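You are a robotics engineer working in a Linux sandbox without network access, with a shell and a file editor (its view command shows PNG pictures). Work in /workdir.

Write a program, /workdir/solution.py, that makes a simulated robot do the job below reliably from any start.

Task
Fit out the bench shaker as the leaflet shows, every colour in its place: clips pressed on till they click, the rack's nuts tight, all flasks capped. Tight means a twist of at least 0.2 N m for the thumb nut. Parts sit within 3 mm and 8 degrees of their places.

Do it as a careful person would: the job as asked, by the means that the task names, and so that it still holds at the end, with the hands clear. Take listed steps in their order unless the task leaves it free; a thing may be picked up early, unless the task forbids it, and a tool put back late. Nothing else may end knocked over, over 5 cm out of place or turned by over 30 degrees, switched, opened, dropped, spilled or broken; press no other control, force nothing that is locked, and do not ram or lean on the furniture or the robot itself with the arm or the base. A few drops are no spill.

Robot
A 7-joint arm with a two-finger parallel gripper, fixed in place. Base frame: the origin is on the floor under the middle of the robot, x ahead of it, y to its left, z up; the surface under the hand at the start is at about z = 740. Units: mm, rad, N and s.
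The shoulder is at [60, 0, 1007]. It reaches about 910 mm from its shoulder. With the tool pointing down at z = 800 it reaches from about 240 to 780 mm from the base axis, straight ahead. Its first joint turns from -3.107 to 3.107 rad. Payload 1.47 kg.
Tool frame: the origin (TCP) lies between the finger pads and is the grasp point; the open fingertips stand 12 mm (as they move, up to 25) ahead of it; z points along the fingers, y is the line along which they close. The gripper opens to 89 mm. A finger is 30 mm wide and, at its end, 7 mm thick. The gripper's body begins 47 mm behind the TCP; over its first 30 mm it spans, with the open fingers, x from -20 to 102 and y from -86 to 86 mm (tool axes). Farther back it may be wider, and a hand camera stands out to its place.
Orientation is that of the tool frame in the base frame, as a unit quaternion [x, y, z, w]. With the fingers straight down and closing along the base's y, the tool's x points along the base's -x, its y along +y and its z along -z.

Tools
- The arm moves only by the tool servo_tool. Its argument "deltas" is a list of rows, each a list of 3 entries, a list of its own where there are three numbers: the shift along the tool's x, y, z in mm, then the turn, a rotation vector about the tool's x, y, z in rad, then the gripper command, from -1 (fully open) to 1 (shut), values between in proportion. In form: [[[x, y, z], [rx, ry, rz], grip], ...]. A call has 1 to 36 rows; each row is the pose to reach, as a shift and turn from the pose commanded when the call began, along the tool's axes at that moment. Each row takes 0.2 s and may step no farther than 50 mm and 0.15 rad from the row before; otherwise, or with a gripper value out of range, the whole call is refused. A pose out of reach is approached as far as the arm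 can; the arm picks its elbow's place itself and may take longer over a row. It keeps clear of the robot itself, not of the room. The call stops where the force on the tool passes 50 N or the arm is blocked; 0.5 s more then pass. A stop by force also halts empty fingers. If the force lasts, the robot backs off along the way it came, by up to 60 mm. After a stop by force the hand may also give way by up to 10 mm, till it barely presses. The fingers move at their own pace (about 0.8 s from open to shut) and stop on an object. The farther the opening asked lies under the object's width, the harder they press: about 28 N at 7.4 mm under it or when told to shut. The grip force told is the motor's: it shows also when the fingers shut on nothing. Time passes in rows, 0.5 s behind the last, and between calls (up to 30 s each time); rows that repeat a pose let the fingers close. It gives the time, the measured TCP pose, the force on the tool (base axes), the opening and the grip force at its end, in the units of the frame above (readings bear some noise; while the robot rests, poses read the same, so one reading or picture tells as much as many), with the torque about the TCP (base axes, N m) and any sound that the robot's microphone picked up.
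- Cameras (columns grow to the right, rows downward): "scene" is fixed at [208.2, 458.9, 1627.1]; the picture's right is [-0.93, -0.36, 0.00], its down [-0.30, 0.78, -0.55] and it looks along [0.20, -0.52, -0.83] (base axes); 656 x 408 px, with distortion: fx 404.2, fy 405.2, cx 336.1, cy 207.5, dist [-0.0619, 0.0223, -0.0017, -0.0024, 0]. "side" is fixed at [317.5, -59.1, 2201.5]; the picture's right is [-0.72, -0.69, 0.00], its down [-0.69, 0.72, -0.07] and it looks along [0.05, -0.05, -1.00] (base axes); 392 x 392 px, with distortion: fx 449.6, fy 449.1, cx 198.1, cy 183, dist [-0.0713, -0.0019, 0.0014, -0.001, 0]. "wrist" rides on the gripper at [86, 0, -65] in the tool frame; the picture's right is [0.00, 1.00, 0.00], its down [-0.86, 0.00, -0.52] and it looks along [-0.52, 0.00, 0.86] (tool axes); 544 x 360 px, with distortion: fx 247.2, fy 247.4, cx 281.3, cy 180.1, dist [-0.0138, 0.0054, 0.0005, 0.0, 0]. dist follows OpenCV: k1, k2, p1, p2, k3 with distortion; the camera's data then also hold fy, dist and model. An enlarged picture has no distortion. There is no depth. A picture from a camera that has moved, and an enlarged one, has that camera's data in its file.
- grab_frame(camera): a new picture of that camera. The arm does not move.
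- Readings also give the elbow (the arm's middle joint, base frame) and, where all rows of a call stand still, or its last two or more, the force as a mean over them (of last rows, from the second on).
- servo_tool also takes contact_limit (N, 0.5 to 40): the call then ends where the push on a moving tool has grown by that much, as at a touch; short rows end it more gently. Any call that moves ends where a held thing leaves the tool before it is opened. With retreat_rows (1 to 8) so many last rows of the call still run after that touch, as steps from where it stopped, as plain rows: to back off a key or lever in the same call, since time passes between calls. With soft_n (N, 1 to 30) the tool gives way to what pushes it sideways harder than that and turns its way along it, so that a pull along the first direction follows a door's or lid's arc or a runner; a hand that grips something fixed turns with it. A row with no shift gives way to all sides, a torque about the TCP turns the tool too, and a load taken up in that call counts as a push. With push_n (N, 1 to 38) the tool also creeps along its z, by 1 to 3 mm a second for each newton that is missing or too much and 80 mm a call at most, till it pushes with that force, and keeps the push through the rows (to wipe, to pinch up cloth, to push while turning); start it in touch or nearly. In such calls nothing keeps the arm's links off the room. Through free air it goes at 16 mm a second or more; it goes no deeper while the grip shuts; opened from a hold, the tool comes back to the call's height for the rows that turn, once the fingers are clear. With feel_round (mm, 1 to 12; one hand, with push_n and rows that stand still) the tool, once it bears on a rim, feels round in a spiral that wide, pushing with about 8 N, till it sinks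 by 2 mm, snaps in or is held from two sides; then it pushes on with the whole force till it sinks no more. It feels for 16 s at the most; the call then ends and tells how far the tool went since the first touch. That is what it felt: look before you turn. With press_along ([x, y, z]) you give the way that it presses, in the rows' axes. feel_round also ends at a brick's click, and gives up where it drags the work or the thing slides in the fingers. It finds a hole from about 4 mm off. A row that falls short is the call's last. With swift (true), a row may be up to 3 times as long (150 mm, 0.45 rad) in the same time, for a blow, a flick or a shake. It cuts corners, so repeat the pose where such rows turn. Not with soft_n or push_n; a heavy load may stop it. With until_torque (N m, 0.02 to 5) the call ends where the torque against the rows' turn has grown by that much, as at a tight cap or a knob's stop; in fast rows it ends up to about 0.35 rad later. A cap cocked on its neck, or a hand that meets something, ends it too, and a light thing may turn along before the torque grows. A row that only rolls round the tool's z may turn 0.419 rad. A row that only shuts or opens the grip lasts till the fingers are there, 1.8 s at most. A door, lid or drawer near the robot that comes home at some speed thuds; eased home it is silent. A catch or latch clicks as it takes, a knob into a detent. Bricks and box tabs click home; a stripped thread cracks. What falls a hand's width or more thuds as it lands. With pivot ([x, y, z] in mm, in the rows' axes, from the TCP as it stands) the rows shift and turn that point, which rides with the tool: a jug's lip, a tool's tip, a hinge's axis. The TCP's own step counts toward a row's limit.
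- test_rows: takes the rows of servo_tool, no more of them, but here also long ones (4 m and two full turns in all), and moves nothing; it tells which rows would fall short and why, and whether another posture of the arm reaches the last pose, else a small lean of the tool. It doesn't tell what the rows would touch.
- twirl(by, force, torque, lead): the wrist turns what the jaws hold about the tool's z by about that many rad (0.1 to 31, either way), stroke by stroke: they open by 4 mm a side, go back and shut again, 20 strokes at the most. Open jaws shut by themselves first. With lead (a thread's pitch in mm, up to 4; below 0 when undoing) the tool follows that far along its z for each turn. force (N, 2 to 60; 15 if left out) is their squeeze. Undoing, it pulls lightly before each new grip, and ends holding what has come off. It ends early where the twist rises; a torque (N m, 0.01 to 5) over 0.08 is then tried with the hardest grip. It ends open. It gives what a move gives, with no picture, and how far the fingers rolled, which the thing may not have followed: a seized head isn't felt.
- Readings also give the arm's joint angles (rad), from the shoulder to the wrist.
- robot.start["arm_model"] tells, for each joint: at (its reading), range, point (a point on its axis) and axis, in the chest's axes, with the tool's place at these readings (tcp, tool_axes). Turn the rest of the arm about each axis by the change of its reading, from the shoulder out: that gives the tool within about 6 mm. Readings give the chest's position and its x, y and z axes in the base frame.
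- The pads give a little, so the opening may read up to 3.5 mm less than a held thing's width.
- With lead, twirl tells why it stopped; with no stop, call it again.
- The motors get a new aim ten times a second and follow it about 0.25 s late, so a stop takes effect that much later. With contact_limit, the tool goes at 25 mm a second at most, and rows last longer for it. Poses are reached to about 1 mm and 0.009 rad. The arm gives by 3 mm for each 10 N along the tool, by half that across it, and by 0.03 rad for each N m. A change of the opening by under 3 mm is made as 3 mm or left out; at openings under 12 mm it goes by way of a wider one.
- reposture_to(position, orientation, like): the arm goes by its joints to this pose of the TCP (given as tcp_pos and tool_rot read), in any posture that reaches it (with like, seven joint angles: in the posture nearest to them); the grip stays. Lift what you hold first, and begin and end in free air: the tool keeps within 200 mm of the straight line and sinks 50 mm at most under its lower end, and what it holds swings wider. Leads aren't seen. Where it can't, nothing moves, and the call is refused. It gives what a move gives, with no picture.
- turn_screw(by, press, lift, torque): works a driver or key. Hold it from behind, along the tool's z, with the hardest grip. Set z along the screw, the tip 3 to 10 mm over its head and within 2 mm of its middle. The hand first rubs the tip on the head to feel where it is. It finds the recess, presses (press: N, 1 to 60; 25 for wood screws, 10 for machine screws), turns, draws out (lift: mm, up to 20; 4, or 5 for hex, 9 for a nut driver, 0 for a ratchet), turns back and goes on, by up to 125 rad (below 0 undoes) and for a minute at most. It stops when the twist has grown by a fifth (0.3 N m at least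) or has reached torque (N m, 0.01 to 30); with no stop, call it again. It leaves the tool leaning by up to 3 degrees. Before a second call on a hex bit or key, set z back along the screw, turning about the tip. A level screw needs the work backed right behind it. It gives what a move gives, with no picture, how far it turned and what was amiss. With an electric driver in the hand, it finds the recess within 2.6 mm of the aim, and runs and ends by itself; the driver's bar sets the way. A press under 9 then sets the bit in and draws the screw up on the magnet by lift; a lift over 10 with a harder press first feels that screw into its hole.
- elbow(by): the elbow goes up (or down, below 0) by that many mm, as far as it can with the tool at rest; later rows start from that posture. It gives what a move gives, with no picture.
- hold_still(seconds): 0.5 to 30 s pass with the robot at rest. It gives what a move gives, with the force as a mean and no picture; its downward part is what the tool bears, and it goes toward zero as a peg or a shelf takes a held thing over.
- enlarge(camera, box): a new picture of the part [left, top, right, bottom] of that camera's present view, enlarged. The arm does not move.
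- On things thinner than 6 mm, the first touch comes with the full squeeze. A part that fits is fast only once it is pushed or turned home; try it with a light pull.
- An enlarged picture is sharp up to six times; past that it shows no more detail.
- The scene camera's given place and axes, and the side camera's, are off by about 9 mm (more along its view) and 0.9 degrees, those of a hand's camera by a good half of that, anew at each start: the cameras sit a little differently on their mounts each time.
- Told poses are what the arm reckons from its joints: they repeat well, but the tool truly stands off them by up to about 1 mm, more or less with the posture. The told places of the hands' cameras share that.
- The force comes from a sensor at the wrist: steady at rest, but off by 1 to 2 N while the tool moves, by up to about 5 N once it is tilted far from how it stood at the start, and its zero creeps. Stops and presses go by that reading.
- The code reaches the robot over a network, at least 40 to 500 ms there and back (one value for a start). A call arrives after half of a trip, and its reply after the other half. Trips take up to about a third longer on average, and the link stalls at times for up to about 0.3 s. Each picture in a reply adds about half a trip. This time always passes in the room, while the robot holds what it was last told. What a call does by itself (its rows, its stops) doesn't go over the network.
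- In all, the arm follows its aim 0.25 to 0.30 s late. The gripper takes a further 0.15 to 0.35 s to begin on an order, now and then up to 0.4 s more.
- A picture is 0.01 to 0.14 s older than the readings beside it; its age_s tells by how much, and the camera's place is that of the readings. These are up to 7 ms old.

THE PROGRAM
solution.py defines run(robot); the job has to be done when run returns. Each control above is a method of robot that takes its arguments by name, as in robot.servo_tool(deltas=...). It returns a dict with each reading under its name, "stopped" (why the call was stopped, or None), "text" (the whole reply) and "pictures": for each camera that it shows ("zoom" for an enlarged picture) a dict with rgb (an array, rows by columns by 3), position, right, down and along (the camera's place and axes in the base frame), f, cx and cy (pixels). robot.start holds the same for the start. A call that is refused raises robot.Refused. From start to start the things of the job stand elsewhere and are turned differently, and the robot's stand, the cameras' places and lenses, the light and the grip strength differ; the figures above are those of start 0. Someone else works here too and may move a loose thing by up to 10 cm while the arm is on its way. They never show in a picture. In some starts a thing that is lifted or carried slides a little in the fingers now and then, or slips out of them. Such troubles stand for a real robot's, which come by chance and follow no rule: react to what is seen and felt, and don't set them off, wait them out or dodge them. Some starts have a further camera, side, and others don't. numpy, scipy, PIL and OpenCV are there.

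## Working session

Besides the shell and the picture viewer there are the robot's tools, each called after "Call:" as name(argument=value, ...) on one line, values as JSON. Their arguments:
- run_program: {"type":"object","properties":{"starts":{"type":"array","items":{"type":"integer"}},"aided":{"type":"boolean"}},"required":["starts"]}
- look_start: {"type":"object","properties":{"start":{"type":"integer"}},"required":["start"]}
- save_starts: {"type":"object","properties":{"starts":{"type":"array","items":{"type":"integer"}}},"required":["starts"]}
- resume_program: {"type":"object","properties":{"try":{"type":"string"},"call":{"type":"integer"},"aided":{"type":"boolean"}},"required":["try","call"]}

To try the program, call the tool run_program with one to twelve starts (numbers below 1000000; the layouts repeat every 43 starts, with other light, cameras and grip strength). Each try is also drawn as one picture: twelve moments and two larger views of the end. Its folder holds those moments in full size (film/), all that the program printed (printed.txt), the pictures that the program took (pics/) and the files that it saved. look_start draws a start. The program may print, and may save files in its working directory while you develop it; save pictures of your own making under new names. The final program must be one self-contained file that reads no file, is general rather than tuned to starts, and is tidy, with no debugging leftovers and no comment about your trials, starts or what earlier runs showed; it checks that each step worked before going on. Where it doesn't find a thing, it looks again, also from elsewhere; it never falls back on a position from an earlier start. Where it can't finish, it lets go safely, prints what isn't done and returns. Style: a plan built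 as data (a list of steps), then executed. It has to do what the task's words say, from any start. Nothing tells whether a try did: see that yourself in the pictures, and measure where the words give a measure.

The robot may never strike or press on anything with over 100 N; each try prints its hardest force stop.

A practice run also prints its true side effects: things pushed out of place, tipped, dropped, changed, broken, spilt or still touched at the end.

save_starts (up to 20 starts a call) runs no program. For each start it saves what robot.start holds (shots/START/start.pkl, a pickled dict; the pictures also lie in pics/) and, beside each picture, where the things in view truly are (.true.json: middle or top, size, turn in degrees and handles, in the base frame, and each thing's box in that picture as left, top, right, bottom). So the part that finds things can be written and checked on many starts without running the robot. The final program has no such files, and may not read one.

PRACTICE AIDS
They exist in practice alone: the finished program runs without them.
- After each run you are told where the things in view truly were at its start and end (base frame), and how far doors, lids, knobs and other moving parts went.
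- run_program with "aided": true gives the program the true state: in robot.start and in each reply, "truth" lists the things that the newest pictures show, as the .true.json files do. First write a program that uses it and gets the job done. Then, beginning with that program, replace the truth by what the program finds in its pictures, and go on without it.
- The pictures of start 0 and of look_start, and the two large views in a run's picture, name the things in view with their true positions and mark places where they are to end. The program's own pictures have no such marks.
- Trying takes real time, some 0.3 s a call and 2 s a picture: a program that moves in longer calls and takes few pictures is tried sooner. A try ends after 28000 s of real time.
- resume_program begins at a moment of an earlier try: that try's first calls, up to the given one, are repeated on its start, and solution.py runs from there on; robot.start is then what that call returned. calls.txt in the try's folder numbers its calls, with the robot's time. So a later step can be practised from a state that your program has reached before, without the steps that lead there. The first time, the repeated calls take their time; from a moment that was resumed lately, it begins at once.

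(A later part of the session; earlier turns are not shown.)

```bash
cd /workdir && cat dev/src/40_arm.py
```

```text
# ------------------------------------------------------------------ the arm

FULLY_OPEN = 88.8
FINGERS_DOWN = tip(np.pi)
STRETCH = 638.0                     # the farthest from the shoulder that the wrist is sent


def tool_pose(at, yaw, lean=0.0):
    """The camera looks toward `yaw`; a lean above 0 raises it and points the fingers to its side."""
    return pose(at, (0, 0, yaw)) @ FINGERS_DOWN @ tip(lean)


def above(tool, height):
    return shift(z=height) @ tool


def tilt_cost(tilt):
    return np.where(tilt < deg(78), tilt / deg(8) + (tilt / deg(30)) ** 3, np.inf)


class Arm:
    """Moves, grips and takes pictures.

    Ways are laid out in bearings: azimuth and radius about the shoulder, height, the hand's
    twist against the azimuth (which the last joint allows from about 0 to 2 pi), and its tilt.
    """

    def __init__(self, robot):
        self.robot = robot
        start = robot.start
        self.shoulder = np.add(start['chest position'], start['arm_model']['point'][0])
        self.grip_command = -1.0
        self.clicks = 0
        self.shunned = []           # poses that the robot has declined, or from which a grip has failed
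        self.read(start)
        self.lens = start['pictures'].get('wrist') or robot.grab_frame(camera='wrist')['pictures']['wrist']
        self.mount_error = np.eye(4)
        self.mount = inv(self.tool) @ camera_pose(self.lens)

    def read(self, reply):
        self.reply = reply
        self.tool = pose(reply['tcp_pos'], Rotation.from_quat(reply['tool_rot']).as_rotvec())
        self.opening = min(max(reply['opening'], 0.0), FULLY_OPEN)
        self.joints = reply['joint angles']
        self.clicks += any(sound in str(reply.get('heard')) for sound in ('snap', 'click'))
        return reply

    # -- what it can reach

    def bearings(self, tool):
        x, y, _ = tool[:3, 3] - self.shoulder
        azimuth, yaw = np.arctan2(y, x), yaw_of(tool)
        twist = (yaw - azimuth) % (2 * np.pi)
        if tool is self.tool and abs(twist - np.pi) > deg(155):
            twist += 2 * np.pi * round((np.pi - self.joints[6] - twist) / (2 * np.pi))
        return np.r_[azimuth, np.hypot(x, y), tool[2, 3], twist, turn_of(inv(tool_pose((0, 0, 0), yaw)) @ tool)]

    def pose_at(self, bearings):
        azimuth, radius, height, twist = bearings[:4]
        at = self.shoulder * (1, 1, 0) + radius * heading(azimuth) + (0, 0, height)
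        return tool_pose(at, azimuth + twist) @ pose(turn=bearings[4:])

    def stretch(self, tools):
        """How far from the shoulder the wrist has to be for each pose."""
        away = np.einsum('...i,...ij->...j', self.shoulder - tools[..., :3, 3], tools[..., :3, :3]) + (0, 0, 247)
        return np.hypot(away[..., 2], np.hypot(away[..., 0], away[..., 1]) - 76)

    def strain(self, tools, from_twist=np.pi):
        """How awkward each pose is for the arm; infinite if it is out of reach."""
        x, y, _ = np.moveaxis(tools[..., :3, 3] - self.shoulder, -1, 0)
        twist = (np.arctan2(-tools[..., 0, 1], tools[..., 1, 1]) - np.arctan2(y, x)) % (2 * np.pi)
        stretch, tilt = self.stretch(tools), np.arccos(np.clip(-tools[..., 2, 2], -1, 1))
        fine = ((stretch < STRETCH) & (np.hypot(x, y) > 200) & (abs(twist - np.pi) < deg(150))
                & (abs(tools[..., 2, 1]) < 0.83))
        for shunned in self.shunned:
            fine &= ((norm(tools[..., :3, 3] - shunned[:3, 3], axis=-1) > 90)
                     | ((tools[..., :3, :3] * shunned[:3, :3]).sum((-1, -2)) < 1 + 2 * np.cos(deg(22))))
        return np.where(fine, (stretch - 615).clip(0) / 10 + tilt_cost(tilt) + abs(twist - from_twist) / 5, np.inf)

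    def way(self, corners, step=32.0, turn=0.11):
        """Poses from one set of bearings to the next, no farther apart than the step and the turn."""
        poses = []
        for start, end in zip(corners, corners[1:]):
            change = end - start
            length = norm([change[0] * max(start[1], end[1]), *change[1:3]])
            count = int(max(length / step, (abs(change[0] + change[3]) + norm(change[4:])) / turn)) + 1
            poses += [self.pose_at(start + change * min(k / count, 1)) for k in range(1, count + 2)]
        return poses

    def rows(self, poses):
        """The poses as shifts and turns from the present one; the turns run on smoothly past half a circle."""
        rows, turn = [], np.zeros(3)
        for step in inv(self.tool) @ np.array(poses):
            short = turn_of(step)
            long = short * (1 - 2 * np.pi / max(norm(short), 1e-9))
            turn = short if norm(short - turn) <= norm(long - turn) else long
            rows.append([step[:3, 3].tolist(), turn.tolist(), self.grip_command])
        return rows

    def can_follow(self, poses):
        """Asks the robot, without moving."""
        some = poses[::-(len(poses) // 36 + 1)][::-1]
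        return 'would fall short' not in self.robot.test_rows(deltas=self.rows(some))

    # -- moving

    def follow(self, poses, **guard):
        """Goes through the poses; returns whether it got to the end."""
        for first in range(0, len(poses), 28):
            some = poses[first:first + 28]
            stopped = self.read(self.robot.servo_tool(deltas=self.rows(some), **guard))['stopped']
            miss = inv(some[-1]) @ self.tool
            if stopped or norm(miss[:3, 3]) > 14 or norm(turn_of(miss)) > 0.035:
                return False
        return True

    def go(self, goal, step=20.0, **guard):
        """Goes to a pose near by and lets the arm settle there."""
        return self.follow(self.way([self.bearings(self.tool), self.bearings(goal)], step) + [goal], **guard)

    def feel_to(self, goal, force=5):
        """Goes slowly to a pose near by, unless it meets something on two goes."""
        return any(self.go(goal, 4.5, contact_limit=force) for _ in range(2))

    def lower(self, goal, force):
        """Goes down to a pose, slowly over its last part, and on till it pushes with that force."""
        stages = [self.bearings(one) for one in (self.tool, above(goal, 3), above(goal, -5))]
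        self.follow(self.way(stages[:2], 2.5)[:-1] + self.way(stages[1:], 0.85), contact_limit=force)

    def is_wound(self):
        return max(abs(self.joints[2]), abs(self.joints[4])) > 1.5 or self.joints[5] < -0.3

    def unwind(self, height):
        """Rises to a height and takes the ordinary posture there, fingers down."""
        for _ in range(20):
            bearings = self.bearings(self.tool)
            if bearings[2] > height - 10:
                break
            bearings[1] -= np.clip(bearings[1] - 400, 0, 60) * (bearings[2] > height - 130)
            bearings[2] += 40
            self.go(self.pose_at(bearings))
        if self.tool[2, 3] < height - 70:
            raise Trouble('the arm cannot rise')
        azimuth = self.bearings(self.tool)[0]
        goal = self.pose_at(np.array([azimuth, 400, height, np.pi, 0, 0, 0]))
        self.read(self.robot.reposture_to(
            position=goal[:3, 3].tolist(), orientation=Rotation.from_matrix(goal[:3, :3]).as_quat().tolist(),
            like=[azimuth, 0.0, 0.0, 1.8, 0.0, 1.3, 0.0]))

    def grip(self, opening):
        self.grip_command = float(np.clip(1 - 2 * opening / FULLY_OPEN, -1, 1))
        self.follow([self.tool])

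    # -- looking

    def camera_at(self, eye, yaw, slope):
        """The tool's pose that puts the camera at `eye`, with the part of its picture that the
        fingers leave free looking toward `yaw`, by `slope` off the vertical."""
        tool = tool_pose((0, 0, 0), yaw, deg(15) - slope)
        return pose(eye - carry(tool, self.mount[:3, 3])) @ tool

    def look(self, points=None):
        """A view without distortion, enlarged to the part that holds the points."""
        size = np.array(self.lens['rgb'].shape[1::-1])
        low, high = np.zeros(2), size
        if points is not None:
            local = carry(inv(self.tool @ self.mount @ self.mount_error), points)
            pixels = self.lens['f'] * local[:, :2] / local[:, 2:].clip(10) + (self.lens['cx'], self.lens['cy'])
            pixels = pixels.clip(0, size)
            span = size * np.clip(((np.ptp(pixels, axis=0) + 12) / size).max(), 0.2, 1)
            low = ((pixels.min(0) + pixels.max(0) - span) / 2).clip(0, size - span)
            high = low + span
        picture = self.robot.enlarge(camera='wrist', box=[int(value) for value in (*low, *high)])['pictures']['zoom']
        self.tool = camera_pose(picture) @ inv(self.mount)
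        return View(picture, self.tool, self.opening, self.mount_error)
```

```bash
cd /workdir && cp -r dev/src dev/src_027 && md5sum solution.py
```

```text
bb96b1c158a719add2b7bc51f39222e7  solution.py
```

Call:
run_program(starts=[301,305,309,313,317,321,324,328,332,336,339,342])

```text
start 301: the program ran to its end; ended at 1724 s after 618 calls; force stops 0; side effects: none; picture: runs/027_start301/film.png
truly, at the start (base frame, mm): shaker tube rack middle [500.0, 287.0, 760.0], turned 0.0 degrees; white culture tube middle [556.0, 215.0, 794.0], turned -90.0 degrees; orange culture tube middle [388.0, 215.0, 794.0], turned -90.0 degrees; purple culture tube middle [612.0, 215.0, 794.0], turned -90.0 degrees; pink culture tube middle [500.0, 215.0, 794.0], turned -90.0 degrees; black culture tube middle [444.0, 215.0, 794.0], turned -90.0 degrees; red taped flask middle [592.0, -499.0, 784.0], turned -90.0 degrees; red slip cap middle [384.0, 143.0, 756.0], turned -90.0 degrees; yellow taped flask middle [383.0, -342.0, 784.0], turned -90.0 degrees; yellow slip cap middle [498.0, 143.0, 756.0], turned -90.0 degrees; green taped flask middle [593.0, -343.0, 784.0], turned -90.0 degrees; green slip cap middle [488.0, -421.0, 756.0], turned -90.0 degrees; blue taped flask middle [382.0, -498.0, 784.0], turned -90.0 degrees; blue slip cap middle [441.0, 143.0, 756.0], turned -90.0 degrees; thumb nut middle [562.0, 143.0, 765.0], turned -90.0 degrees; thumb nut middle [618.0, 143.0, 765.0], turned -90.0 degrees
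truly, at the end (base frame, mm): shaker tube rack middle [612.0, -101.0, 830.0], turned -90.0 degrees; white culture tube middle [612.0, -45.0, 869.0], turned -120.0 degrees; orange culture tube middle [612.0, -73.0, 869.0], turned -135.0 degrees; purple culture tube middle [612.0, -101.0, 869.0], turned -136.0 degrees; pink culture tube middle [612.0, -129.0, 869.0], turned -150.0 degrees; black culture tube middle [612.0, -158.0, 869.0], turned -135.0 degrees; red taped flask middle [518.0, 16.0, 862.0], turned -45.0 degrees; red slip cap middle [518.0, 15.0, 893.0], turned -151.0 degrees; yellow taped flask middle [518.0, -62.0, 862.0], turned -45.0 degrees; yellow slip cap middle [519.0, -62.0, 893.0], turned 180.0 degrees; green taped flask middle [519.0, -140.0, 862.0], turned -75.0 degrees; green slip cap middle [518.0, -140.0, 893.0], turned -60.0 degrees; blue taped flask middle [518.0, -217.0, 862.0], turned -62.0 degrees; blue slip cap middle [518.0, -217.0, 893.0], turned 150.0 degrees; thumb nut middle [612.0, -7.0, 840.0], turned -113.0 degrees; thumb nut middle [612.0, -193.0, 840.0], turned -132.0 degrees
mount the clip: the clip has slipped
the shaker is fitted out

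start 305: the program ran to its end; ended at 1735 s after 573 calls; force stops 0; side effects: none; picture: runs/027_start305/film.png
truly, at the start (base frame, mm): shaker tube rack middle [177.0, 597.0, 760.0], turned 48.0 degrees; white culture tube middle [268.0, 590.0, 794.0], turned -42.0 degrees; orange culture tube middle [155.0, 466.0, 794.0], turned -42.0 degrees; purple culture tube middle [305.0, 632.0, 794.0], turned -42.0 degrees; pink culture tube middle [230.0, 549.0, 794.0], turned -42.0 degrees; black culture tube middle [192.0, 507.0, 794.0], turned -42.0 degrees; red taped flask middle [787.0, 105.0, 784.0], turned -42.0 degrees; red slip cap middle [205.0, 415.0, 756.0], turned -42.0 degrees; yellow taped flask middle [531.0, 54.0, 784.0], turned -42.0 degrees; yellow slip cap middle [282.0, 499.0, 756.0], turned -42.0 degrees; green taped flask middle [672.0, 210.0, 784.0], turned -42.0 degrees; green slip cap middle [659.0, 80.0, 756.0], turned -42.0 degrees; blue taped flask middle [646.0, -51.0, 784.0], turned -42.0 degrees; blue slip cap middle [244.0, 457.0, 756.0], turned -42.0 degrees; thumb nut middle [325.0, 546.0, 765.0], turned -42.0 degrees; thumb nut middle [363.0, 588.0, 765.0], turned -42.0 degrees
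truly, at the end (base frame, mm): shaker tube rack middle [540.0, 397.0, 830.0], turned -45.0 degrees; white culture tube middle [501.0, 436.0, 869.0], turned -73.0 degrees; orange culture tube middle [520.0, 416.0, 869.0], turned -88.0 degrees; purple culture tube middle [540.0, 396.0, 869.0], turned -88.0 degrees; pink culture tube middle [560.0, 377.0, 869.0], turned -88.0 degrees; black culture tube middle [579.0, 358.0, 869.0], turned -88.0 degrees; red taped flask middle [391.0, 414.0, 862.0], turned 2.0 degrees; red slip cap middle [391.0, 414.0, 893.0], turned -87.0 degrees; yellow taped flask middle [446.0, 359.0, 862.0], turned -13.0 degrees; yellow slip cap middle [446.0, 359.0, 893.0], turned -73.0 degrees; green taped flask middle [500.0, 303.0, 862.0], turned -27.0 degrees; green slip cap middle [501.0, 303.0, 893.0], turned -27.0 degrees; blue taped flask middle [556.0, 249.0, 862.0], turned -13.0 degrees; blue slip cap middle [556.0, 249.0, 893.0], turned -58.0 degrees; thumb nut middle [473.0, 463.0, 840.0], turned -71.0 degrees; thumb nut middle [605.0, 331.0, 840.0], turned -99.0 degrees
the shaker is fitted out

start 309: the program ran to its end; ended at 2159 s after 706 calls; force stops 0; side effects: none; picture: runs/027_start309/film.png
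truly, at the start (base frame, mm): shaker tube rack middle [445.0, 242.0, 760.0], turned 1.0 degrees; white culture tube middle [502.0, 171.0, 794.0], turned -89.0 degrees; orange culture tube middle [334.0, 168.0, 794.0], turned -89.0 degrees; purple culture tube middle [558.0, 172.0, 794.0], turned -89.0 degrees; pink culture tube middle [446.0, 170.0, 794.0], turned -89.0 degrees; black culture tube middle [390.0, 169.0, 794.0], turned -89.0 degrees; red taped flask middle [555.0, -543.0, 784.0], turned -90.0 degrees; red slip cap middle [331.0, 96.0, 756.0], turned -89.0 degrees; yellow taped flask middle [345.0, -387.0, 784.0], turned -90.0 degrees; yellow slip cap middle [445.0, 98.0, 756.0], turned -89.0 degrees; green taped flask middle [555.0, -387.0, 784.0], turned -90.0 degrees; green slip cap middle [450.0, -465.0, 756.0], turned -90.0 degrees; blue taped flask middle [345.0, -543.0, 784.0], turned -90.0 degrees; blue slip cap middle [388.0, 97.0, 756.0], turned -89.0 degrees; thumb nut middle [509.0, 99.0, 765.0], turned -89.0 degrees; thumb nut middle [565.0, 100.0, 765.0], turned -89.0 degrees
truly, at the end (base frame, mm): shaker tube rack middle [561.0, -150.0, 830.0], turned 90.0 degrees; white culture tube middle [562.0, -95.0, 869.0], turned -119.0 degrees; orange culture tube middle [562.0, -122.0, 869.0], turned -134.0 degrees; purple culture tube middle [562.0, -150.0, 869.0], turned -134.0 degrees; pink culture tube middle [562.0, -179.0, 869.0], turned -150.0 degrees; black culture tube middle [562.0, -205.0, 869.0], turned -134.0 degrees; red taped flask middle [467.0, -33.0, 862.0], turned -45.0 degrees; red slip cap middle [468.0, -33.0, 893.0], turned -43.0 degrees; yellow taped flask middle [468.0, -111.0, 862.0], turned -65.0 degrees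; yellow slip cap middle [468.0, -111.0, 893.0], turned -119.0 degrees; green taped flask middle [468.0, -188.0, 862.0], turned -76.0 degrees; green slip cap middle [468.0, -188.0, 893.0], turned -60.0 degrees; blue taped flask middle [468.0, -266.0, 862.0], turned -60.0 degrees; blue slip cap middle [468.0, -266.0, 893.0], turned -89.0 degrees; thumb nut middle [562.0, -57.0, 840.0], turned -113.0 degrees; thumb nut middle [562.0, -243.0, 840.0], turned -143.0 degrees
mount the teal rack: the teal rack is not where it was
mount the clip: the clip has slipped
mount the yellow flask: the yellow flask has slipped
the shaker is fitted out

start 313: the program ran to its end; ended at 1778 s after 583 calls; force stops 0; side effects: none; picture: runs/027_start313/film.png
truly, at the start (base frame, mm): shaker tube rack middle [450.0, 342.0, 760.0], turned -1.0 degrees; white culture tube middle [505.0, 270.0, 794.0], turned -91.0 degrees; orange culture tube middle [337.0, 272.0, 794.0], turned -91.0 degrees; purple culture tube middle [561.0, 269.0, 794.0], turned -91.0 degrees; pink culture tube middle [449.0, 270.0, 794.0], turned -91.0 degrees; black culture tube middle [393.0, 271.0, 794.0], turned -91.0 degrees; red taped flask middle [534.0, -435.0, 784.0], turned -88.0 degrees; red slip cap middle [332.0, 200.0, 756.0], turned -91.0 degrees; yellow taped flask middle [319.0, -286.0, 784.0], turned -88.0 degrees; yellow slip cap middle [446.0, 198.0, 756.0], turned -91.0 degrees; green taped flask middle [529.0, -280.0, 784.0], turned -88.0 degrees; green slip cap middle [426.0, -361.0, 756.0], turned -88.0 degrees; blue taped flask middle [324.0, -442.0, 784.0], turned -88.0 degrees; blue slip cap middle [389.0, 199.0, 756.0], turned -91.0 degrees; thumb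 nut middle [510.0, 198.0, 765.0], turned -91.0 degrees; thumb nut middle [566.0, 197.0, 765.0], turned -91.0 degrees
truly, at the end (base frame, mm): shaker tube rack middle [561.0, -50.0, 830.0], turned -90.0 degrees; white culture tube middle [562.0, 6.0, 869.0], turned -121.0 degrees; orange culture tube middle [562.0, -23.0, 869.0], turned -137.0 degrees; purple culture tube middle [562.0, -50.0, 869.0], turned -136.0 degrees; pink culture tube middle [562.0, -78.0, 869.0], turned -151.0 degrees; black culture tube middle [562.0, -106.0, 869.0], turned -136.0 degrees; red taped flask middle [468.0, 67.0, 862.0], turned -44.0 degrees; red slip cap middle [468.0, 67.0, 893.0], turned 149.0 degrees; yellow taped flask middle [469.0, -11.0, 862.0], turned -44.0 degrees; yellow slip cap middle [469.0, -11.0, 893.0], turned -106.0 degrees; green taped flask middle [469.0, -89.0, 862.0], turned -74.0 degrees; green slip cap middle [469.0, -89.0, 893.0], turned -44.0 degrees; blue taped flask middle [468.0, -166.0, 862.0], turned -58.0 degrees; blue slip cap middle [467.0, -166.0, 893.0], turned -61.0 degrees; thumb nut middle [562.0, 43.0, 840.0], turned -115.0 degrees; thumb nut middle [562.0, -143.0, 840.0], turned -146.0 degrees
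the shaker is fitted out

start 317: the program ran to its end; ended at 1613 s after 563 calls; force stops 0; side effects: none; picture: runs/027_start317/film.png
truly, at the start (base frame, mm): shaker tube rack middle [500.0, 287.0, 760.0], turned 0.0 degrees; white culture tube middle [556.0, 215.0, 794.0], turned -90.0 degrees; orange culture tube middle [388.0, 215.0, 794.0], turned -90.0 degrees; purple culture tube middle [612.0, 215.0, 794.0], turned -90.0 degrees; pink culture tube middle [500.0, 215.0, 794.0], turned -90.0 degrees; black culture tube middle [444.0, 215.0, 794.0], turned -90.0 degrees; red taped flask middle [605.0, -493.0, 784.0], turned -90.0 degrees; red slip cap middle [384.0, 143.0, 756.0], turned -90.0 degrees; yellow taped flask middle [395.0, -337.0, 784.0], turned -90.0 degrees; yellow slip cap middle [498.0, 143.0, 756.0], turned -90.0 degrees; green taped flask middle [605.0, -337.0, 784.0], turned -90.0 degrees; green slip cap middle [500.0, -415.0, 756.0], turned -90.0 degrees; blue taped flask middle [395.0, -493.0, 784.0], turned -90.0 degrees; blue slip cap middle [441.0, 143.0, 756.0], turned -90.0 degrees; thumb nut middle [562.0, 143.0, 765.0], turned -90.0 degrees; thumb nut middle [618.0, 143.0, 765.0], turned -90.0 degrees
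truly, at the end (base frame, mm): shaker tube rack middle [612.0, -100.0, 830.0], turned -90.0 degrees; white culture tube middle [612.0, -44.0, 869.0], turned -120.0 degrees; orange culture tube middle [612.0, -72.0, 869.0], turned -135.0 degrees; purple culture tube middle [612.0, -100.0, 869.0], turned -135.0 degrees; pink culture tube middle [612.0, -128.0, 869.0], turned -150.0 degrees; black culture tube middle [612.0, -156.0, 869.0], turned -135.0 degrees; red taped flask middle [517.0, 17.0, 862.0], turned -44.0 degrees; red slip cap middle [517.0, 17.0, 893.0], turned -179.0 degrees; yellow taped flask middle [517.0, -60.0, 862.0], turned -59.0 degrees; yellow slip cap middle [518.0, -60.0, 893.0], turned -75.0 degrees; green taped flask middle [518.0, -139.0, 862.0], turned -75.0 degrees; green slip cap middle [518.0, -139.0, 893.0], turned -60.0 degrees; blue taped flask middle [518.0, -217.0, 862.0], turned -60.0 degrees; blue slip cap middle [518.0, -216.0, 893.0], turned -75.0 degrees; thumb nut middle [612.0, -7.0, 840.0], turned -115.0 degrees; thumb nut middle [612.0, -193.0, 840.0], turned -145.0 degrees
the shaker is fitted out

start 321: the program ran to its end; ended at 1622 s after 594 calls; force stops 0; side effects: none; picture: runs/027_start321/film.png
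truly, at the start (base frame, mm): shaker tube rack middle [221.0, 627.0, 760.0], turned 45.0 degrees; white culture tube middle [312.0, 616.0, 794.0], turned -45.0 degrees; orange culture tube middle [193.0, 497.0, 794.0], turned -45.0 degrees; purple culture tube middle [351.0, 655.0, 794.0], turned -45.0 degrees; pink culture tube middle [272.0, 576.0, 794.0], turned -45.0 degrees; black culture tube middle [233.0, 537.0, 794.0], turned -45.0 degrees; red taped flask middle [848.0, 147.0, 784.0], turned -47.0 degrees; red slip cap middle [241.0, 443.0, 756.0], turned -45.0 degrees; yellow taped flask middle [588.0, 115.0, 784.0], turned -47.0 degrees; yellow slip cap middle [322.0, 524.0, 756.0], turned -45.0 degrees; green taped flask middle [741.0, 260.0, 784.0], turned -47.0 degrees; green slip cap middle [718.0, 131.0, 756.0], turned -47.0 degrees; blue taped flask middle [696.0, 2.0, 784.0], turned -47.0 degrees; blue slip cap middle [281.0, 484.0, 756.0], turned -45.0 degrees; thumb nut middle [367.0, 569.0, 765.0], turned -45.0 degrees; thumb nut middle [407.0, 609.0, 765.0], turned -45.0 degrees
truly, at the end (base frame, mm): shaker tube rack middle [574.0, 431.0, 830.0], turned -45.0 degrees; white culture tube middle [534.0, 471.0, 869.0], turned -75.0 degrees; orange culture tube middle [555.0, 451.0, 869.0], turned -76.0 degrees; purple culture tube middle [575.0, 432.0, 869.0], turned -136.0 degrees; pink culture tube middle [595.0, 412.0, 869.0], turned -165.0 degrees; black culture tube middle [613.0, 391.0, 869.0], turned -180.0 degrees; red taped flask middle [426.0, 449.0, 862.0], turned -2.0 degrees; red slip cap middle [426.0, 449.0, 893.0], turned -30.0 degrees; yellow taped flask middle [480.0, 393.0, 862.0], turned -17.0 degrees; yellow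 slip cap middle [481.0, 393.0, 893.0], turned -61.0 degrees; green taped flask middle [535.0, 338.0, 862.0], turned -32.0 degrees; green slip cap middle [536.0, 338.0, 893.0], turned -92.0 degrees; blue taped flask middle [590.0, 283.0, 862.0], turned -17.0 degrees; blue slip cap middle [590.0, 283.0, 893.0], turned -120.0 degrees; thumb nut middle [509.0, 498.0, 840.0], turned -71.0 degrees; thumb nut middle [640.0, 367.0, 840.0], turned -85.0 degrees
mount the clip: the clip is not where it was
the shaker is fitted out

start 324: the program ran to its end; ended at 1635 s after 562 calls; force stops 0; side effects: none; picture: runs/027_start324/film.png
truly, at the start (base frame, mm): shaker tube rack middle [113.0, 660.0, 760.0], turned 46.0 degrees; white culture tube middle [204.0, 650.0, 794.0], turned -44.0 degrees; orange culture tube middle [86.0, 530.0, 794.0], turned -44.0 degrees; purple culture tube middle [243.0, 690.0, 794.0], turned -44.0 degrees; pink culture tube middle [165.0, 610.0, 794.0], turned -44.0 degrees; black culture tube middle [126.0, 570.0, 794.0], turned -44.0 degrees; red taped flask middle [724.0, 180.0, 784.0], turned -43.0 degrees; red slip cap middle [135.0, 477.0, 756.0], turned -44.0 degrees; yellow taped flask middle [467.0, 134.0, 784.0], turned -43.0 degrees; yellow slip cap middle [215.0, 559.0, 756.0], turned -44.0 degrees; green taped flask middle [611.0, 287.0, 784.0], turned -43.0 degrees; green slip cap middle [595.0, 157.0, 756.0], turned -43.0 degrees; blue taped flask middle [580.0, 27.0, 784.0], turned -43.0 degrees; blue slip cap middle [175.0, 518.0, 756.0], turned -44.0 degrees; thumb nut middle [259.0, 604.0, 765.0], turned -44.0 degrees; thumb nut middle [298.0, 645.0, 765.0], turned -44.0 degrees
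truly, at the end (base frame, mm): shaker tube rack middle [467.0, 469.0, 830.0], turned -45.0 degrees; white culture tube middle [428.0, 509.0, 869.0], turned -60.0 degrees; orange culture tube middle [448.0, 488.0, 869.0], turned -74.0 degrees; purple culture tube middle [468.0, 469.0, 869.0], turned -149.0 degrees; pink culture tube middle [488.0, 449.0, 869.0], turned -89.0 degrees; black culture tube middle [507.0, 430.0, 869.0], turned -74.0 degrees; red taped flask middle [318.0, 484.0, 862.0], turned 1.0 degrees; red slip cap middle [318.0, 485.0, 893.0], turned 1.0 degrees; yellow taped flask middle [374.0, 429.0, 862.0], turned -13.0 degrees; yellow slip cap middle [374.0, 430.0, 893.0], turned -29.0 degrees; green taped flask middle [429.0, 375.0, 862.0], turned -29.0 degrees; green slip cap middle [429.0, 375.0, 893.0], turned -44.0 degrees; blue taped flask middle [485.0, 320.0, 862.0], turned -13.0 degrees; blue slip cap middle [485.0, 321.0, 893.0], turned -134.0 degrees; thumb nut middle [402.0, 534.0, 840.0], turned -71.0 degrees; thumb nut middle [534.0, 402.0, 840.0], turned -100.0 degrees
mount the black tube: the black tube is not where it was
the shaker is fitted out

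start 328: the program ran to its end; ended at 1579 s after 549 calls; force stops 0; side effects: none; picture: runs/027_start328/film.png
truly, at the start (base frame, mm): shaker tube rack middle [500.0, 337.0, 760.0], turned 0.0 degrees; white culture tube middle [556.0, 265.0, 794.0], turned -90.0 degrees; orange culture tube middle [388.0, 265.0, 794.0], turned -90.0 degrees; purple culture tube middle [612.0, 265.0, 794.0], turned -90.0 degrees; pink culture tube middle [500.0, 265.0, 794.0], turned -90.0 degrees; black culture tube middle [444.0, 265.0, 794.0], turned -90.0 degrees; red taped flask middle [605.0, -443.0, 784.0], turned -90.0 degrees; red slip cap middle [384.0, 193.0, 756.0], turned -90.0 degrees; yellow taped flask middle [395.0, -287.0, 784.0], turned -90.0 degrees; yellow slip cap middle [498.0, 193.0, 756.0], turned -90.0 degrees; green taped flask middle [605.0, -287.0, 784.0], turned -90.0 degrees; green slip cap middle [500.0, -365.0, 756.0], turned -90.0 degrees; blue taped flask middle [395.0, -443.0, 784.0], turned -90.0 degrees; blue slip cap middle [441.0, 193.0, 756.0], turned -90.0 degrees; thumb nut middle [562.0, 193.0, 765.0], turned -90.0 degrees; thumb nut middle [618.0, 193.0, 765.0], turned -90.0 degrees
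truly, at the end (base frame, mm): shaker tube rack middle [612.0, -49.0, 830.0], turned -90.0 degrees; white culture tube middle [612.0, 6.0, 869.0], turned -121.0 degrees; orange culture tube middle [612.0, -22.0, 869.0], turned -136.0 degrees; purple culture tube middle [612.0, -50.0, 869.0], turned -136.0 degrees; pink culture tube middle [612.0, -78.0, 869.0], turned -150.0 degrees; black culture tube middle [612.0, -105.0, 869.0], turned -135.0 degrees; red taped flask middle [518.0, 67.0, 862.0], turned -45.0 degrees; red slip cap middle [519.0, 67.0, 893.0], turned 180.0 degrees; yellow taped flask middle [518.0, -11.0, 862.0], turned -45.0 degrees; yellow slip cap middle [519.0, -11.0, 893.0], turned -120.0 degrees; green taped flask middle [518.0, -89.0, 862.0], turned -75.0 degrees; green slip cap middle [519.0, -89.0, 893.0], turned -90.0 degrees; blue taped flask middle [518.0, -167.0, 862.0], turned -60.0 degrees; blue slip cap middle [519.0, -167.0, 893.0], turned -135.0 degrees; thumb nut middle [612.0, 43.0, 840.0], turned -118.0 degrees; thumb nut middle [612.0, -143.0, 840.0], turned -133.0 degrees
the shaker is fitted out

start 332: the program ran to its end; ended at 1750 s after 550 calls; force stops 0; side effects: none; picture: runs/027_start332/film.png
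truly, at the start (base frame, mm): shaker tube rack middle [151.0, 627.0, 760.0], turned 45.0 degrees; white culture tube middle [241.0, 616.0, 794.0], turned -45.0 degrees; orange culture tube middle [122.0, 497.0, 794.0], turned -45.0 degrees; purple culture tube middle [281.0, 655.0, 794.0], turned -45.0 degrees; pink culture tube middle [202.0, 576.0, 794.0], turned -45.0 degrees; black culture tube middle [162.0, 537.0, 794.0], turned -45.0 degrees; red taped flask middle [776.0, 150.0, 784.0], turned -45.0 degrees; red slip cap middle [171.0, 443.0, 756.0], turned -45.0 degrees; yellow taped flask middle [518.0, 112.0, 784.0], turned -45.0 degrees; yellow slip cap middle [251.0, 524.0, 756.0], turned -45.0 degrees; green taped flask middle [666.0, 260.0, 784.0], turned -45.0 degrees; green slip cap middle [647.0, 131.0, 756.0], turned -45.0 degrees; blue taped flask middle [628.0, 1.0, 784.0], turned -45.0 degrees; blue slip cap middle [211.0, 484.0, 756.0], turned -45.0 degrees; thumb nut middle [296.0, 569.0, 765.0], turned -45.0 degrees; thumb nut middle [336.0, 609.0, 765.0], turned -45.0 degrees
truly, at the end (base frame, mm): shaker tube rack middle [504.0, 432.0, 830.0], turned -45.0 degrees; white culture tube middle [464.0, 472.0, 869.0], turned -75.0 degrees; orange culture tube middle [484.0, 453.0, 869.0], turned -90.0 degrees; purple culture tube middle [504.0, 432.0, 869.0], turned -60.0 degrees; pink culture tube middle [524.0, 413.0, 869.0], turned -90.0 degrees; black culture tube middle [543.0, 393.0, 869.0], turned -90.0 degrees; red taped flask middle [354.0, 448.0, 862.0], turned 1.0 degrees; red slip cap middle [354.0, 449.0, 893.0], turned 0.0 degrees; yellow taped flask middle [410.0, 394.0, 862.0], turned -15.0 degrees; yellow slip cap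 middle [410.0, 394.0, 893.0], turned -90.0 degrees; green taped flask middle [465.0, 339.0, 862.0], turned -30.0 degrees; green slip cap middle [465.0, 339.0, 893.0], turned -15.0 degrees; blue taped flask middle [519.0, 284.0, 862.0], turned -15.0 degrees; blue slip cap middle [520.0, 284.0, 893.0], turned -120.0 degrees; thumb nut middle [438.0, 498.0, 840.0], turned -69.0 degrees; thumb nut middle [569.0, 367.0, 840.0], turned -99.0 degrees
the shaker is fitted out

start 336: the program ran to its end; ended at 1713 s after 547 calls; force stops 0; side effects: none; picture: runs/027_start336/film.png
truly, at the start (base frame, mm): shaker tube rack middle [221.0, 556.0, 760.0], turned 45.0 degrees; white culture tube middle [312.0, 545.0, 794.0], turned -45.0 degrees; orange culture tube middle [193.0, 426.0, 794.0], turned -45.0 degrees; purple culture tube middle [352.0, 585.0, 794.0], turned -45.0 degrees; pink culture tube middle [272.0, 506.0, 794.0], turned -45.0 degrees; black culture tube middle [233.0, 466.0, 794.0], turned -45.0 degrees; red taped flask middle [851.0, 73.0, 784.0], turned -46.0 degrees; red slip cap middle [241.0, 373.0, 756.0], turned -45.0 degrees; yellow taped flask middle [591.0, 37.0, 784.0], turned -46.0 degrees; yellow slip cap middle [322.0, 453.0, 756.0], turned -45.0 degrees; green taped flask middle [741.0, 184.0, 784.0], turned -46.0 degrees; green slip cap middle [721.0, 55.0, 756.0], turned -46.0 degrees; blue taped flask middle [701.0, -74.0, 784.0], turned -46.0 degrees; blue slip cap middle [282.0, 413.0, 756.0], turned -45.0 degrees; thumb nut middle [367.0, 498.0, 765.0], turned -45.0 degrees; thumb nut middle [407.0, 538.0, 765.0], turned -45.0 degrees
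truly, at the end (base frame, mm): shaker tube rack middle [574.0, 362.0, 830.0], turned -45.0 degrees; white culture tube middle [535.0, 401.0, 869.0], turned -75.0 degrees; orange culture tube middle [555.0, 382.0, 869.0], turned -76.0 degrees; purple culture tube middle [575.0, 362.0, 869.0], turned -90.0 degrees; pink culture tube middle [594.0, 342.0, 869.0], turned -90.0 degrees; black culture tube middle [614.0, 322.0, 869.0], turned -91.0 degrees; red taped flask middle [426.0, 378.0, 862.0], turned -1.0 degrees; red slip cap middle [426.0, 378.0, 893.0], turned -45.0 degrees; yellow taped flask middle [480.0, 323.0, 862.0], turned -16.0 degrees; yellow slip cap middle [480.0, 323.0, 893.0], turned -151.0 degrees; green taped flask middle [534.0, 268.0, 862.0], turned -30.0 degrees; green slip cap middle [535.0, 268.0, 893.0], turned -16.0 degrees; blue taped flask middle [590.0, 213.0, 862.0], turned -15.0 degrees; blue slip cap middle [590.0, 213.0, 893.0], turned -90.0 degrees; thumb nut middle [508.0, 428.0, 840.0], turned -67.0 degrees; thumb nut middle [640.0, 296.0, 840.0], turned -101.0 degrees
the shaker is fitted out

start 339: the program ran to its end; ended at 1919 s after 603 calls; force stops 0; side effects: none; picture: runs/027_start339/film.png
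truly, at the start (base frame, mm): shaker tube rack middle [185.0, 659.0, 760.0], turned 47.0 degrees; white culture tube middle [276.0, 651.0, 794.0], turned -43.0 degrees; orange culture tube middle [162.0, 528.0, 794.0], turned -43.0 degrees; purple culture tube middle [314.0, 692.0, 794.0], turned -43.0 degrees; pink culture tube middle [238.0, 610.0, 794.0], turned -43.0 degrees; black culture tube middle [200.0, 569.0, 794.0], turned -43.0 degrees; red taped flask middle [812.0, 185.0, 784.0], turned -45.0 degrees; red slip cap middle [212.0, 476.0, 756.0], turned -43.0 degrees; yellow taped flask middle [553.0, 147.0, 784.0], turned -45.0 degrees; yellow slip cap middle [289.0, 560.0, 756.0], turned -43.0 degrees; green taped flask middle [702.0, 295.0, 784.0], turned -45.0 degrees; green slip cap middle [682.0, 166.0, 756.0], turned -45.0 degrees; blue taped flask middle [663.0, 37.0, 784.0], turned -45.0 degrees; blue slip cap middle [251.0, 518.0, 756.0], turned -43.0 degrees; thumb nut middle [333.0, 607.0, 765.0], turned -43.0 degrees; thumb nut middle [371.0, 648.0, 765.0], turned -43.0 degrees
truly, at the end (base frame, mm): shaker tube rack middle [539.0, 469.0, 830.0], turned -45.0 degrees; white culture tube middle [499.0, 509.0, 869.0], turned -73.0 degrees; orange culture tube middle [520.0, 489.0, 869.0], turned -73.0 degrees; purple culture tube middle [539.0, 469.0, 869.0], turned -148.0 degrees; pink culture tube middle [559.0, 449.0, 869.0], turned -87.0 degrees; black culture tube middle [578.0, 429.0, 869.0], turned -73.0 degrees; red taped flask middle [389.0, 485.0, 862.0], turned 1.0 degrees; red slip cap middle [390.0, 485.0, 893.0], turned -12.0 degrees; yellow taped flask middle [445.0, 429.0, 862.0], turned -15.0 degrees; yellow slip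 cap middle [445.0, 429.0, 893.0], turned -58.0 degrees; green taped flask middle [500.0, 374.0, 862.0], turned -30.0 degrees; green slip cap middle [500.0, 374.0, 893.0], turned 45.0 degrees; blue taped flask middle [555.0, 319.0, 862.0], turned -14.0 degrees; blue slip cap middle [555.0, 319.0, 893.0], turned -103.0 degrees; thumb nut middle [473.0, 534.0, 840.0], turned -70.0 degrees; thumb nut middle [605.0, 402.0, 840.0], turned -38.0 degrees
mount the clip: the clip is not where it was
the shaker is fitted out

start 342: the program ran to its end; ended at 1759 s after 612 calls; force stops 0; side effects: none; picture: runs/027_start342/film.png
truly, at the start (base frame, mm): shaker tube rack middle [498.0, 345.0, 760.0], turned 1.0 degrees; white culture tube middle [556.0, 274.0, 794.0], turned -89.0 degrees; orange culture tube middle [388.0, 271.0, 794.0], turned -89.0 degrees; purple culture tube middle [612.0, 275.0, 794.0], turned -89.0 degrees; pink culture tube middle [500.0, 273.0, 794.0], turned -89.0 degrees; black culture tube middle [444.0, 272.0, 794.0], turned -89.0 degrees; red taped flask middle [605.0, -443.0, 784.0], turned -90.0 degrees; red slip cap middle [385.0, 199.0, 756.0], turned -89.0 degrees; yellow taped flask middle [395.0, -287.0, 784.0], turned -90.0 degrees; yellow slip cap middle [499.0, 201.0, 756.0], turned -89.0 degrees; green taped flask middle [605.0, -287.0, 784.0], turned -90.0 degrees; green slip cap middle [500.0, -365.0, 756.0], turned -90.0 degrees; blue taped flask middle [395.0, -443.0, 784.0], turned -90.0 degrees; blue slip cap middle [442.0, 200.0, 756.0], turned -89.0 degrees; thumb nut middle [563.0, 202.0, 765.0], turned -89.0 degrees; thumb nut middle [619.0, 203.0, 765.0], turned -89.0 degrees
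truly, at the end (base frame, mm): shaker tube rack middle [612.0, -49.0, 830.0], turned -90.0 degrees; white culture tube middle [611.0, 6.0, 869.0], turned -120.0 degrees; orange culture tube middle [612.0, -22.0, 869.0], turned -134.0 degrees; purple culture tube middle [612.0, -50.0, 869.0], turned -134.0 degrees; pink culture tube middle [612.0, -78.0, 869.0], turned -150.0 degrees; black culture tube middle [612.0, -106.0, 869.0], turned -134.0 degrees; red taped flask middle [518.0, 66.0, 862.0], turned -45.0 degrees; red slip cap middle [518.0, 67.0, 893.0], turned -119.0 degrees; yellow taped flask middle [518.0, -12.0, 862.0], turned -45.0 degrees; yellow slip cap middle [518.0, -12.0, 893.0], turned -119.0 degrees; green taped flask middle [518.0, -89.0, 862.0], turned -76.0 degrees; green slip cap middle [518.0, -89.0, 893.0], turned -91.0 degrees; blue taped flask middle [518.0, -167.0, 862.0], turned -60.0 degrees; blue slip cap middle [518.0, -167.0, 893.0], turned -150.0 degrees; thumb nut middle [612.0, 43.0, 840.0], turned -116.0 degrees; thumb nut middle [612.0, -143.0, 840.0], turned -143.0 degrees
mount the clip: the clip is not where it was
the shaker is fitted out
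```

View /workdir/runs/027_start309/film.png

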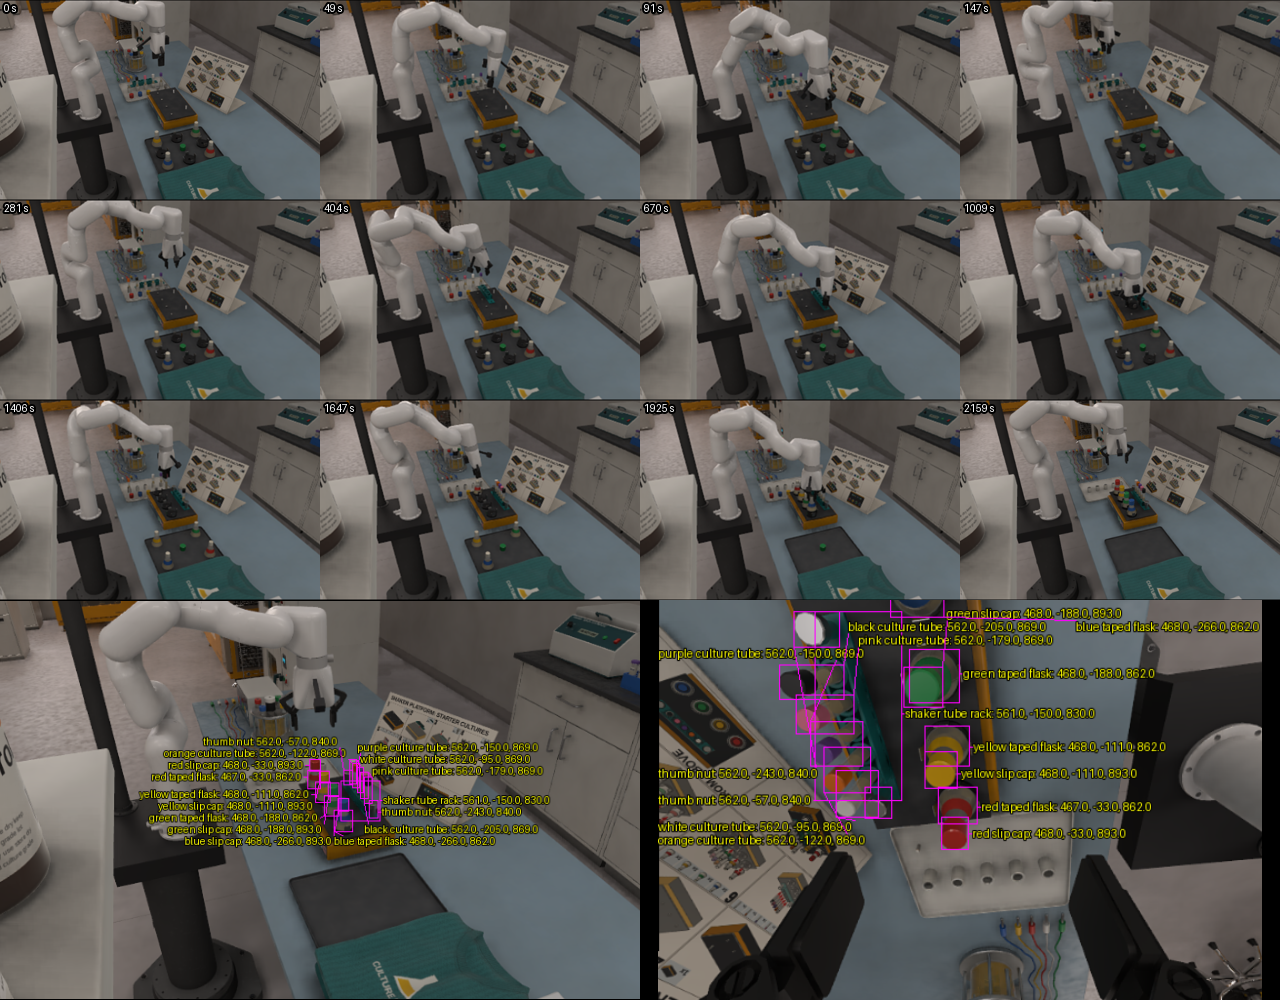

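View /workdir/runs/027_start301/film.png

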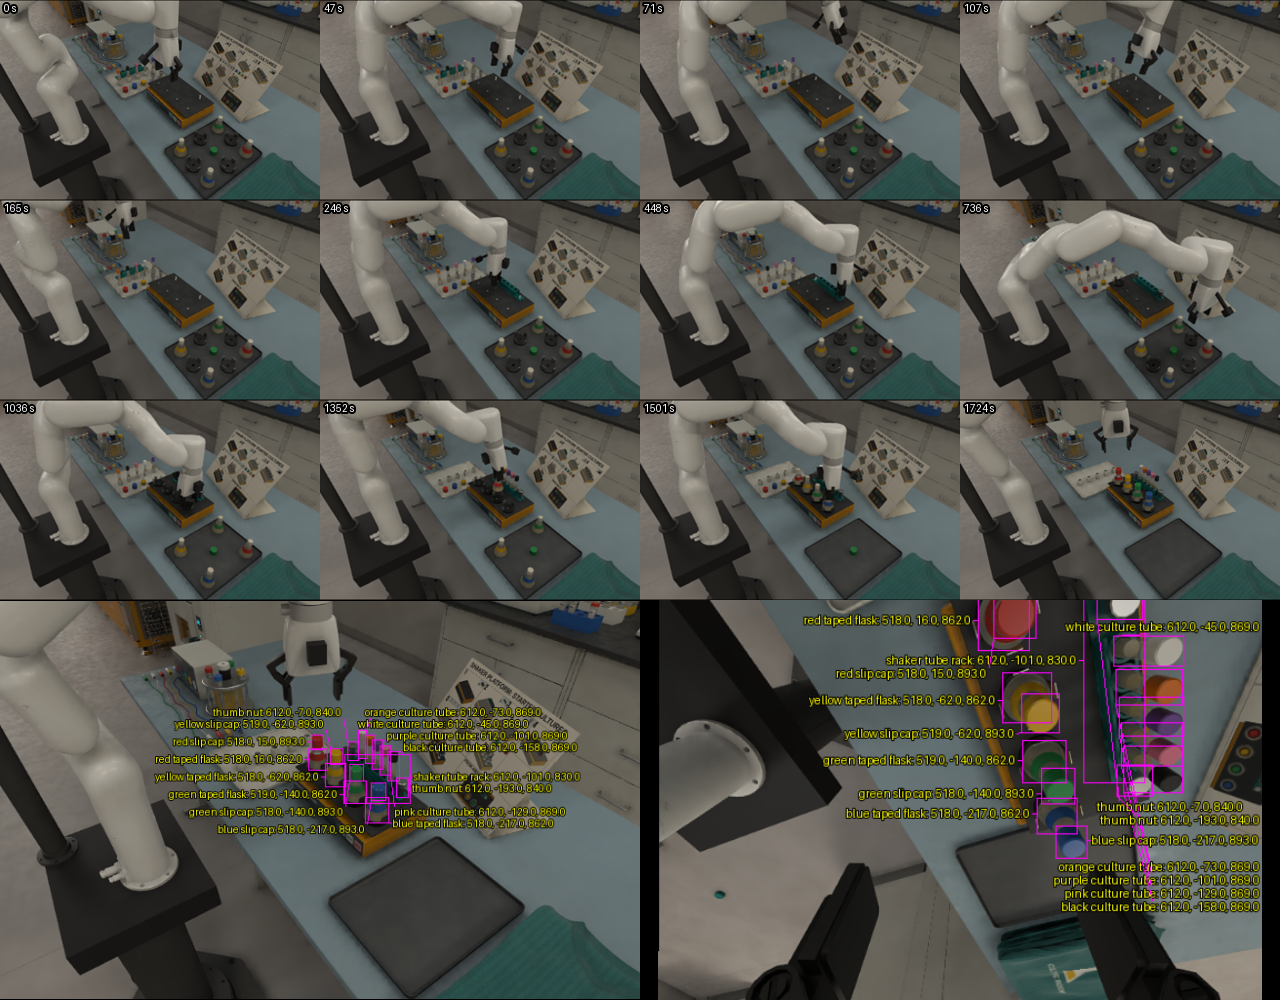

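```bash
cd /workdir && ls runs/027_start309 runs/027_start309/film && head -5 runs/027_start309/calls.txt && grep -c . runs/027_start309/calls.txt && grep -n "twirl" runs/027_start309/calls.txt | cut -c1-300; grep -n -i "click\|snap\|thud" runs/027_start309/calls.txt | cut -c1-300; md5sum solution.py
```

```text
runs/027_start309:
calls.txt
film
film.png
pics
printed.txt
solution.py

runs/027_start309/film:
00_0s.png
01_49s.png
02_91s.png
03_147s.png
04_281s.png
05_404s.png
06_670s.png
07_1009s.png
08_1406s.png
09_1647s.png
10_1925s.png
11_2159s.png
1 3.1 s servo_tool
2 4.5 s servo_tool
3 4.8 s enlarge
4 12.2 s servo_tool
5 13.7 s servo_tool
706
173:173 563.2 s twirl
174:174 625.4 s twirl
175:175 669.9 s twirl
203:203 783.9 s twirl
204:204 846.5 s twirl
205:205 905.3 s twirl
bb96b1c158a719add2b7bc51f39222e7  solution.py
```

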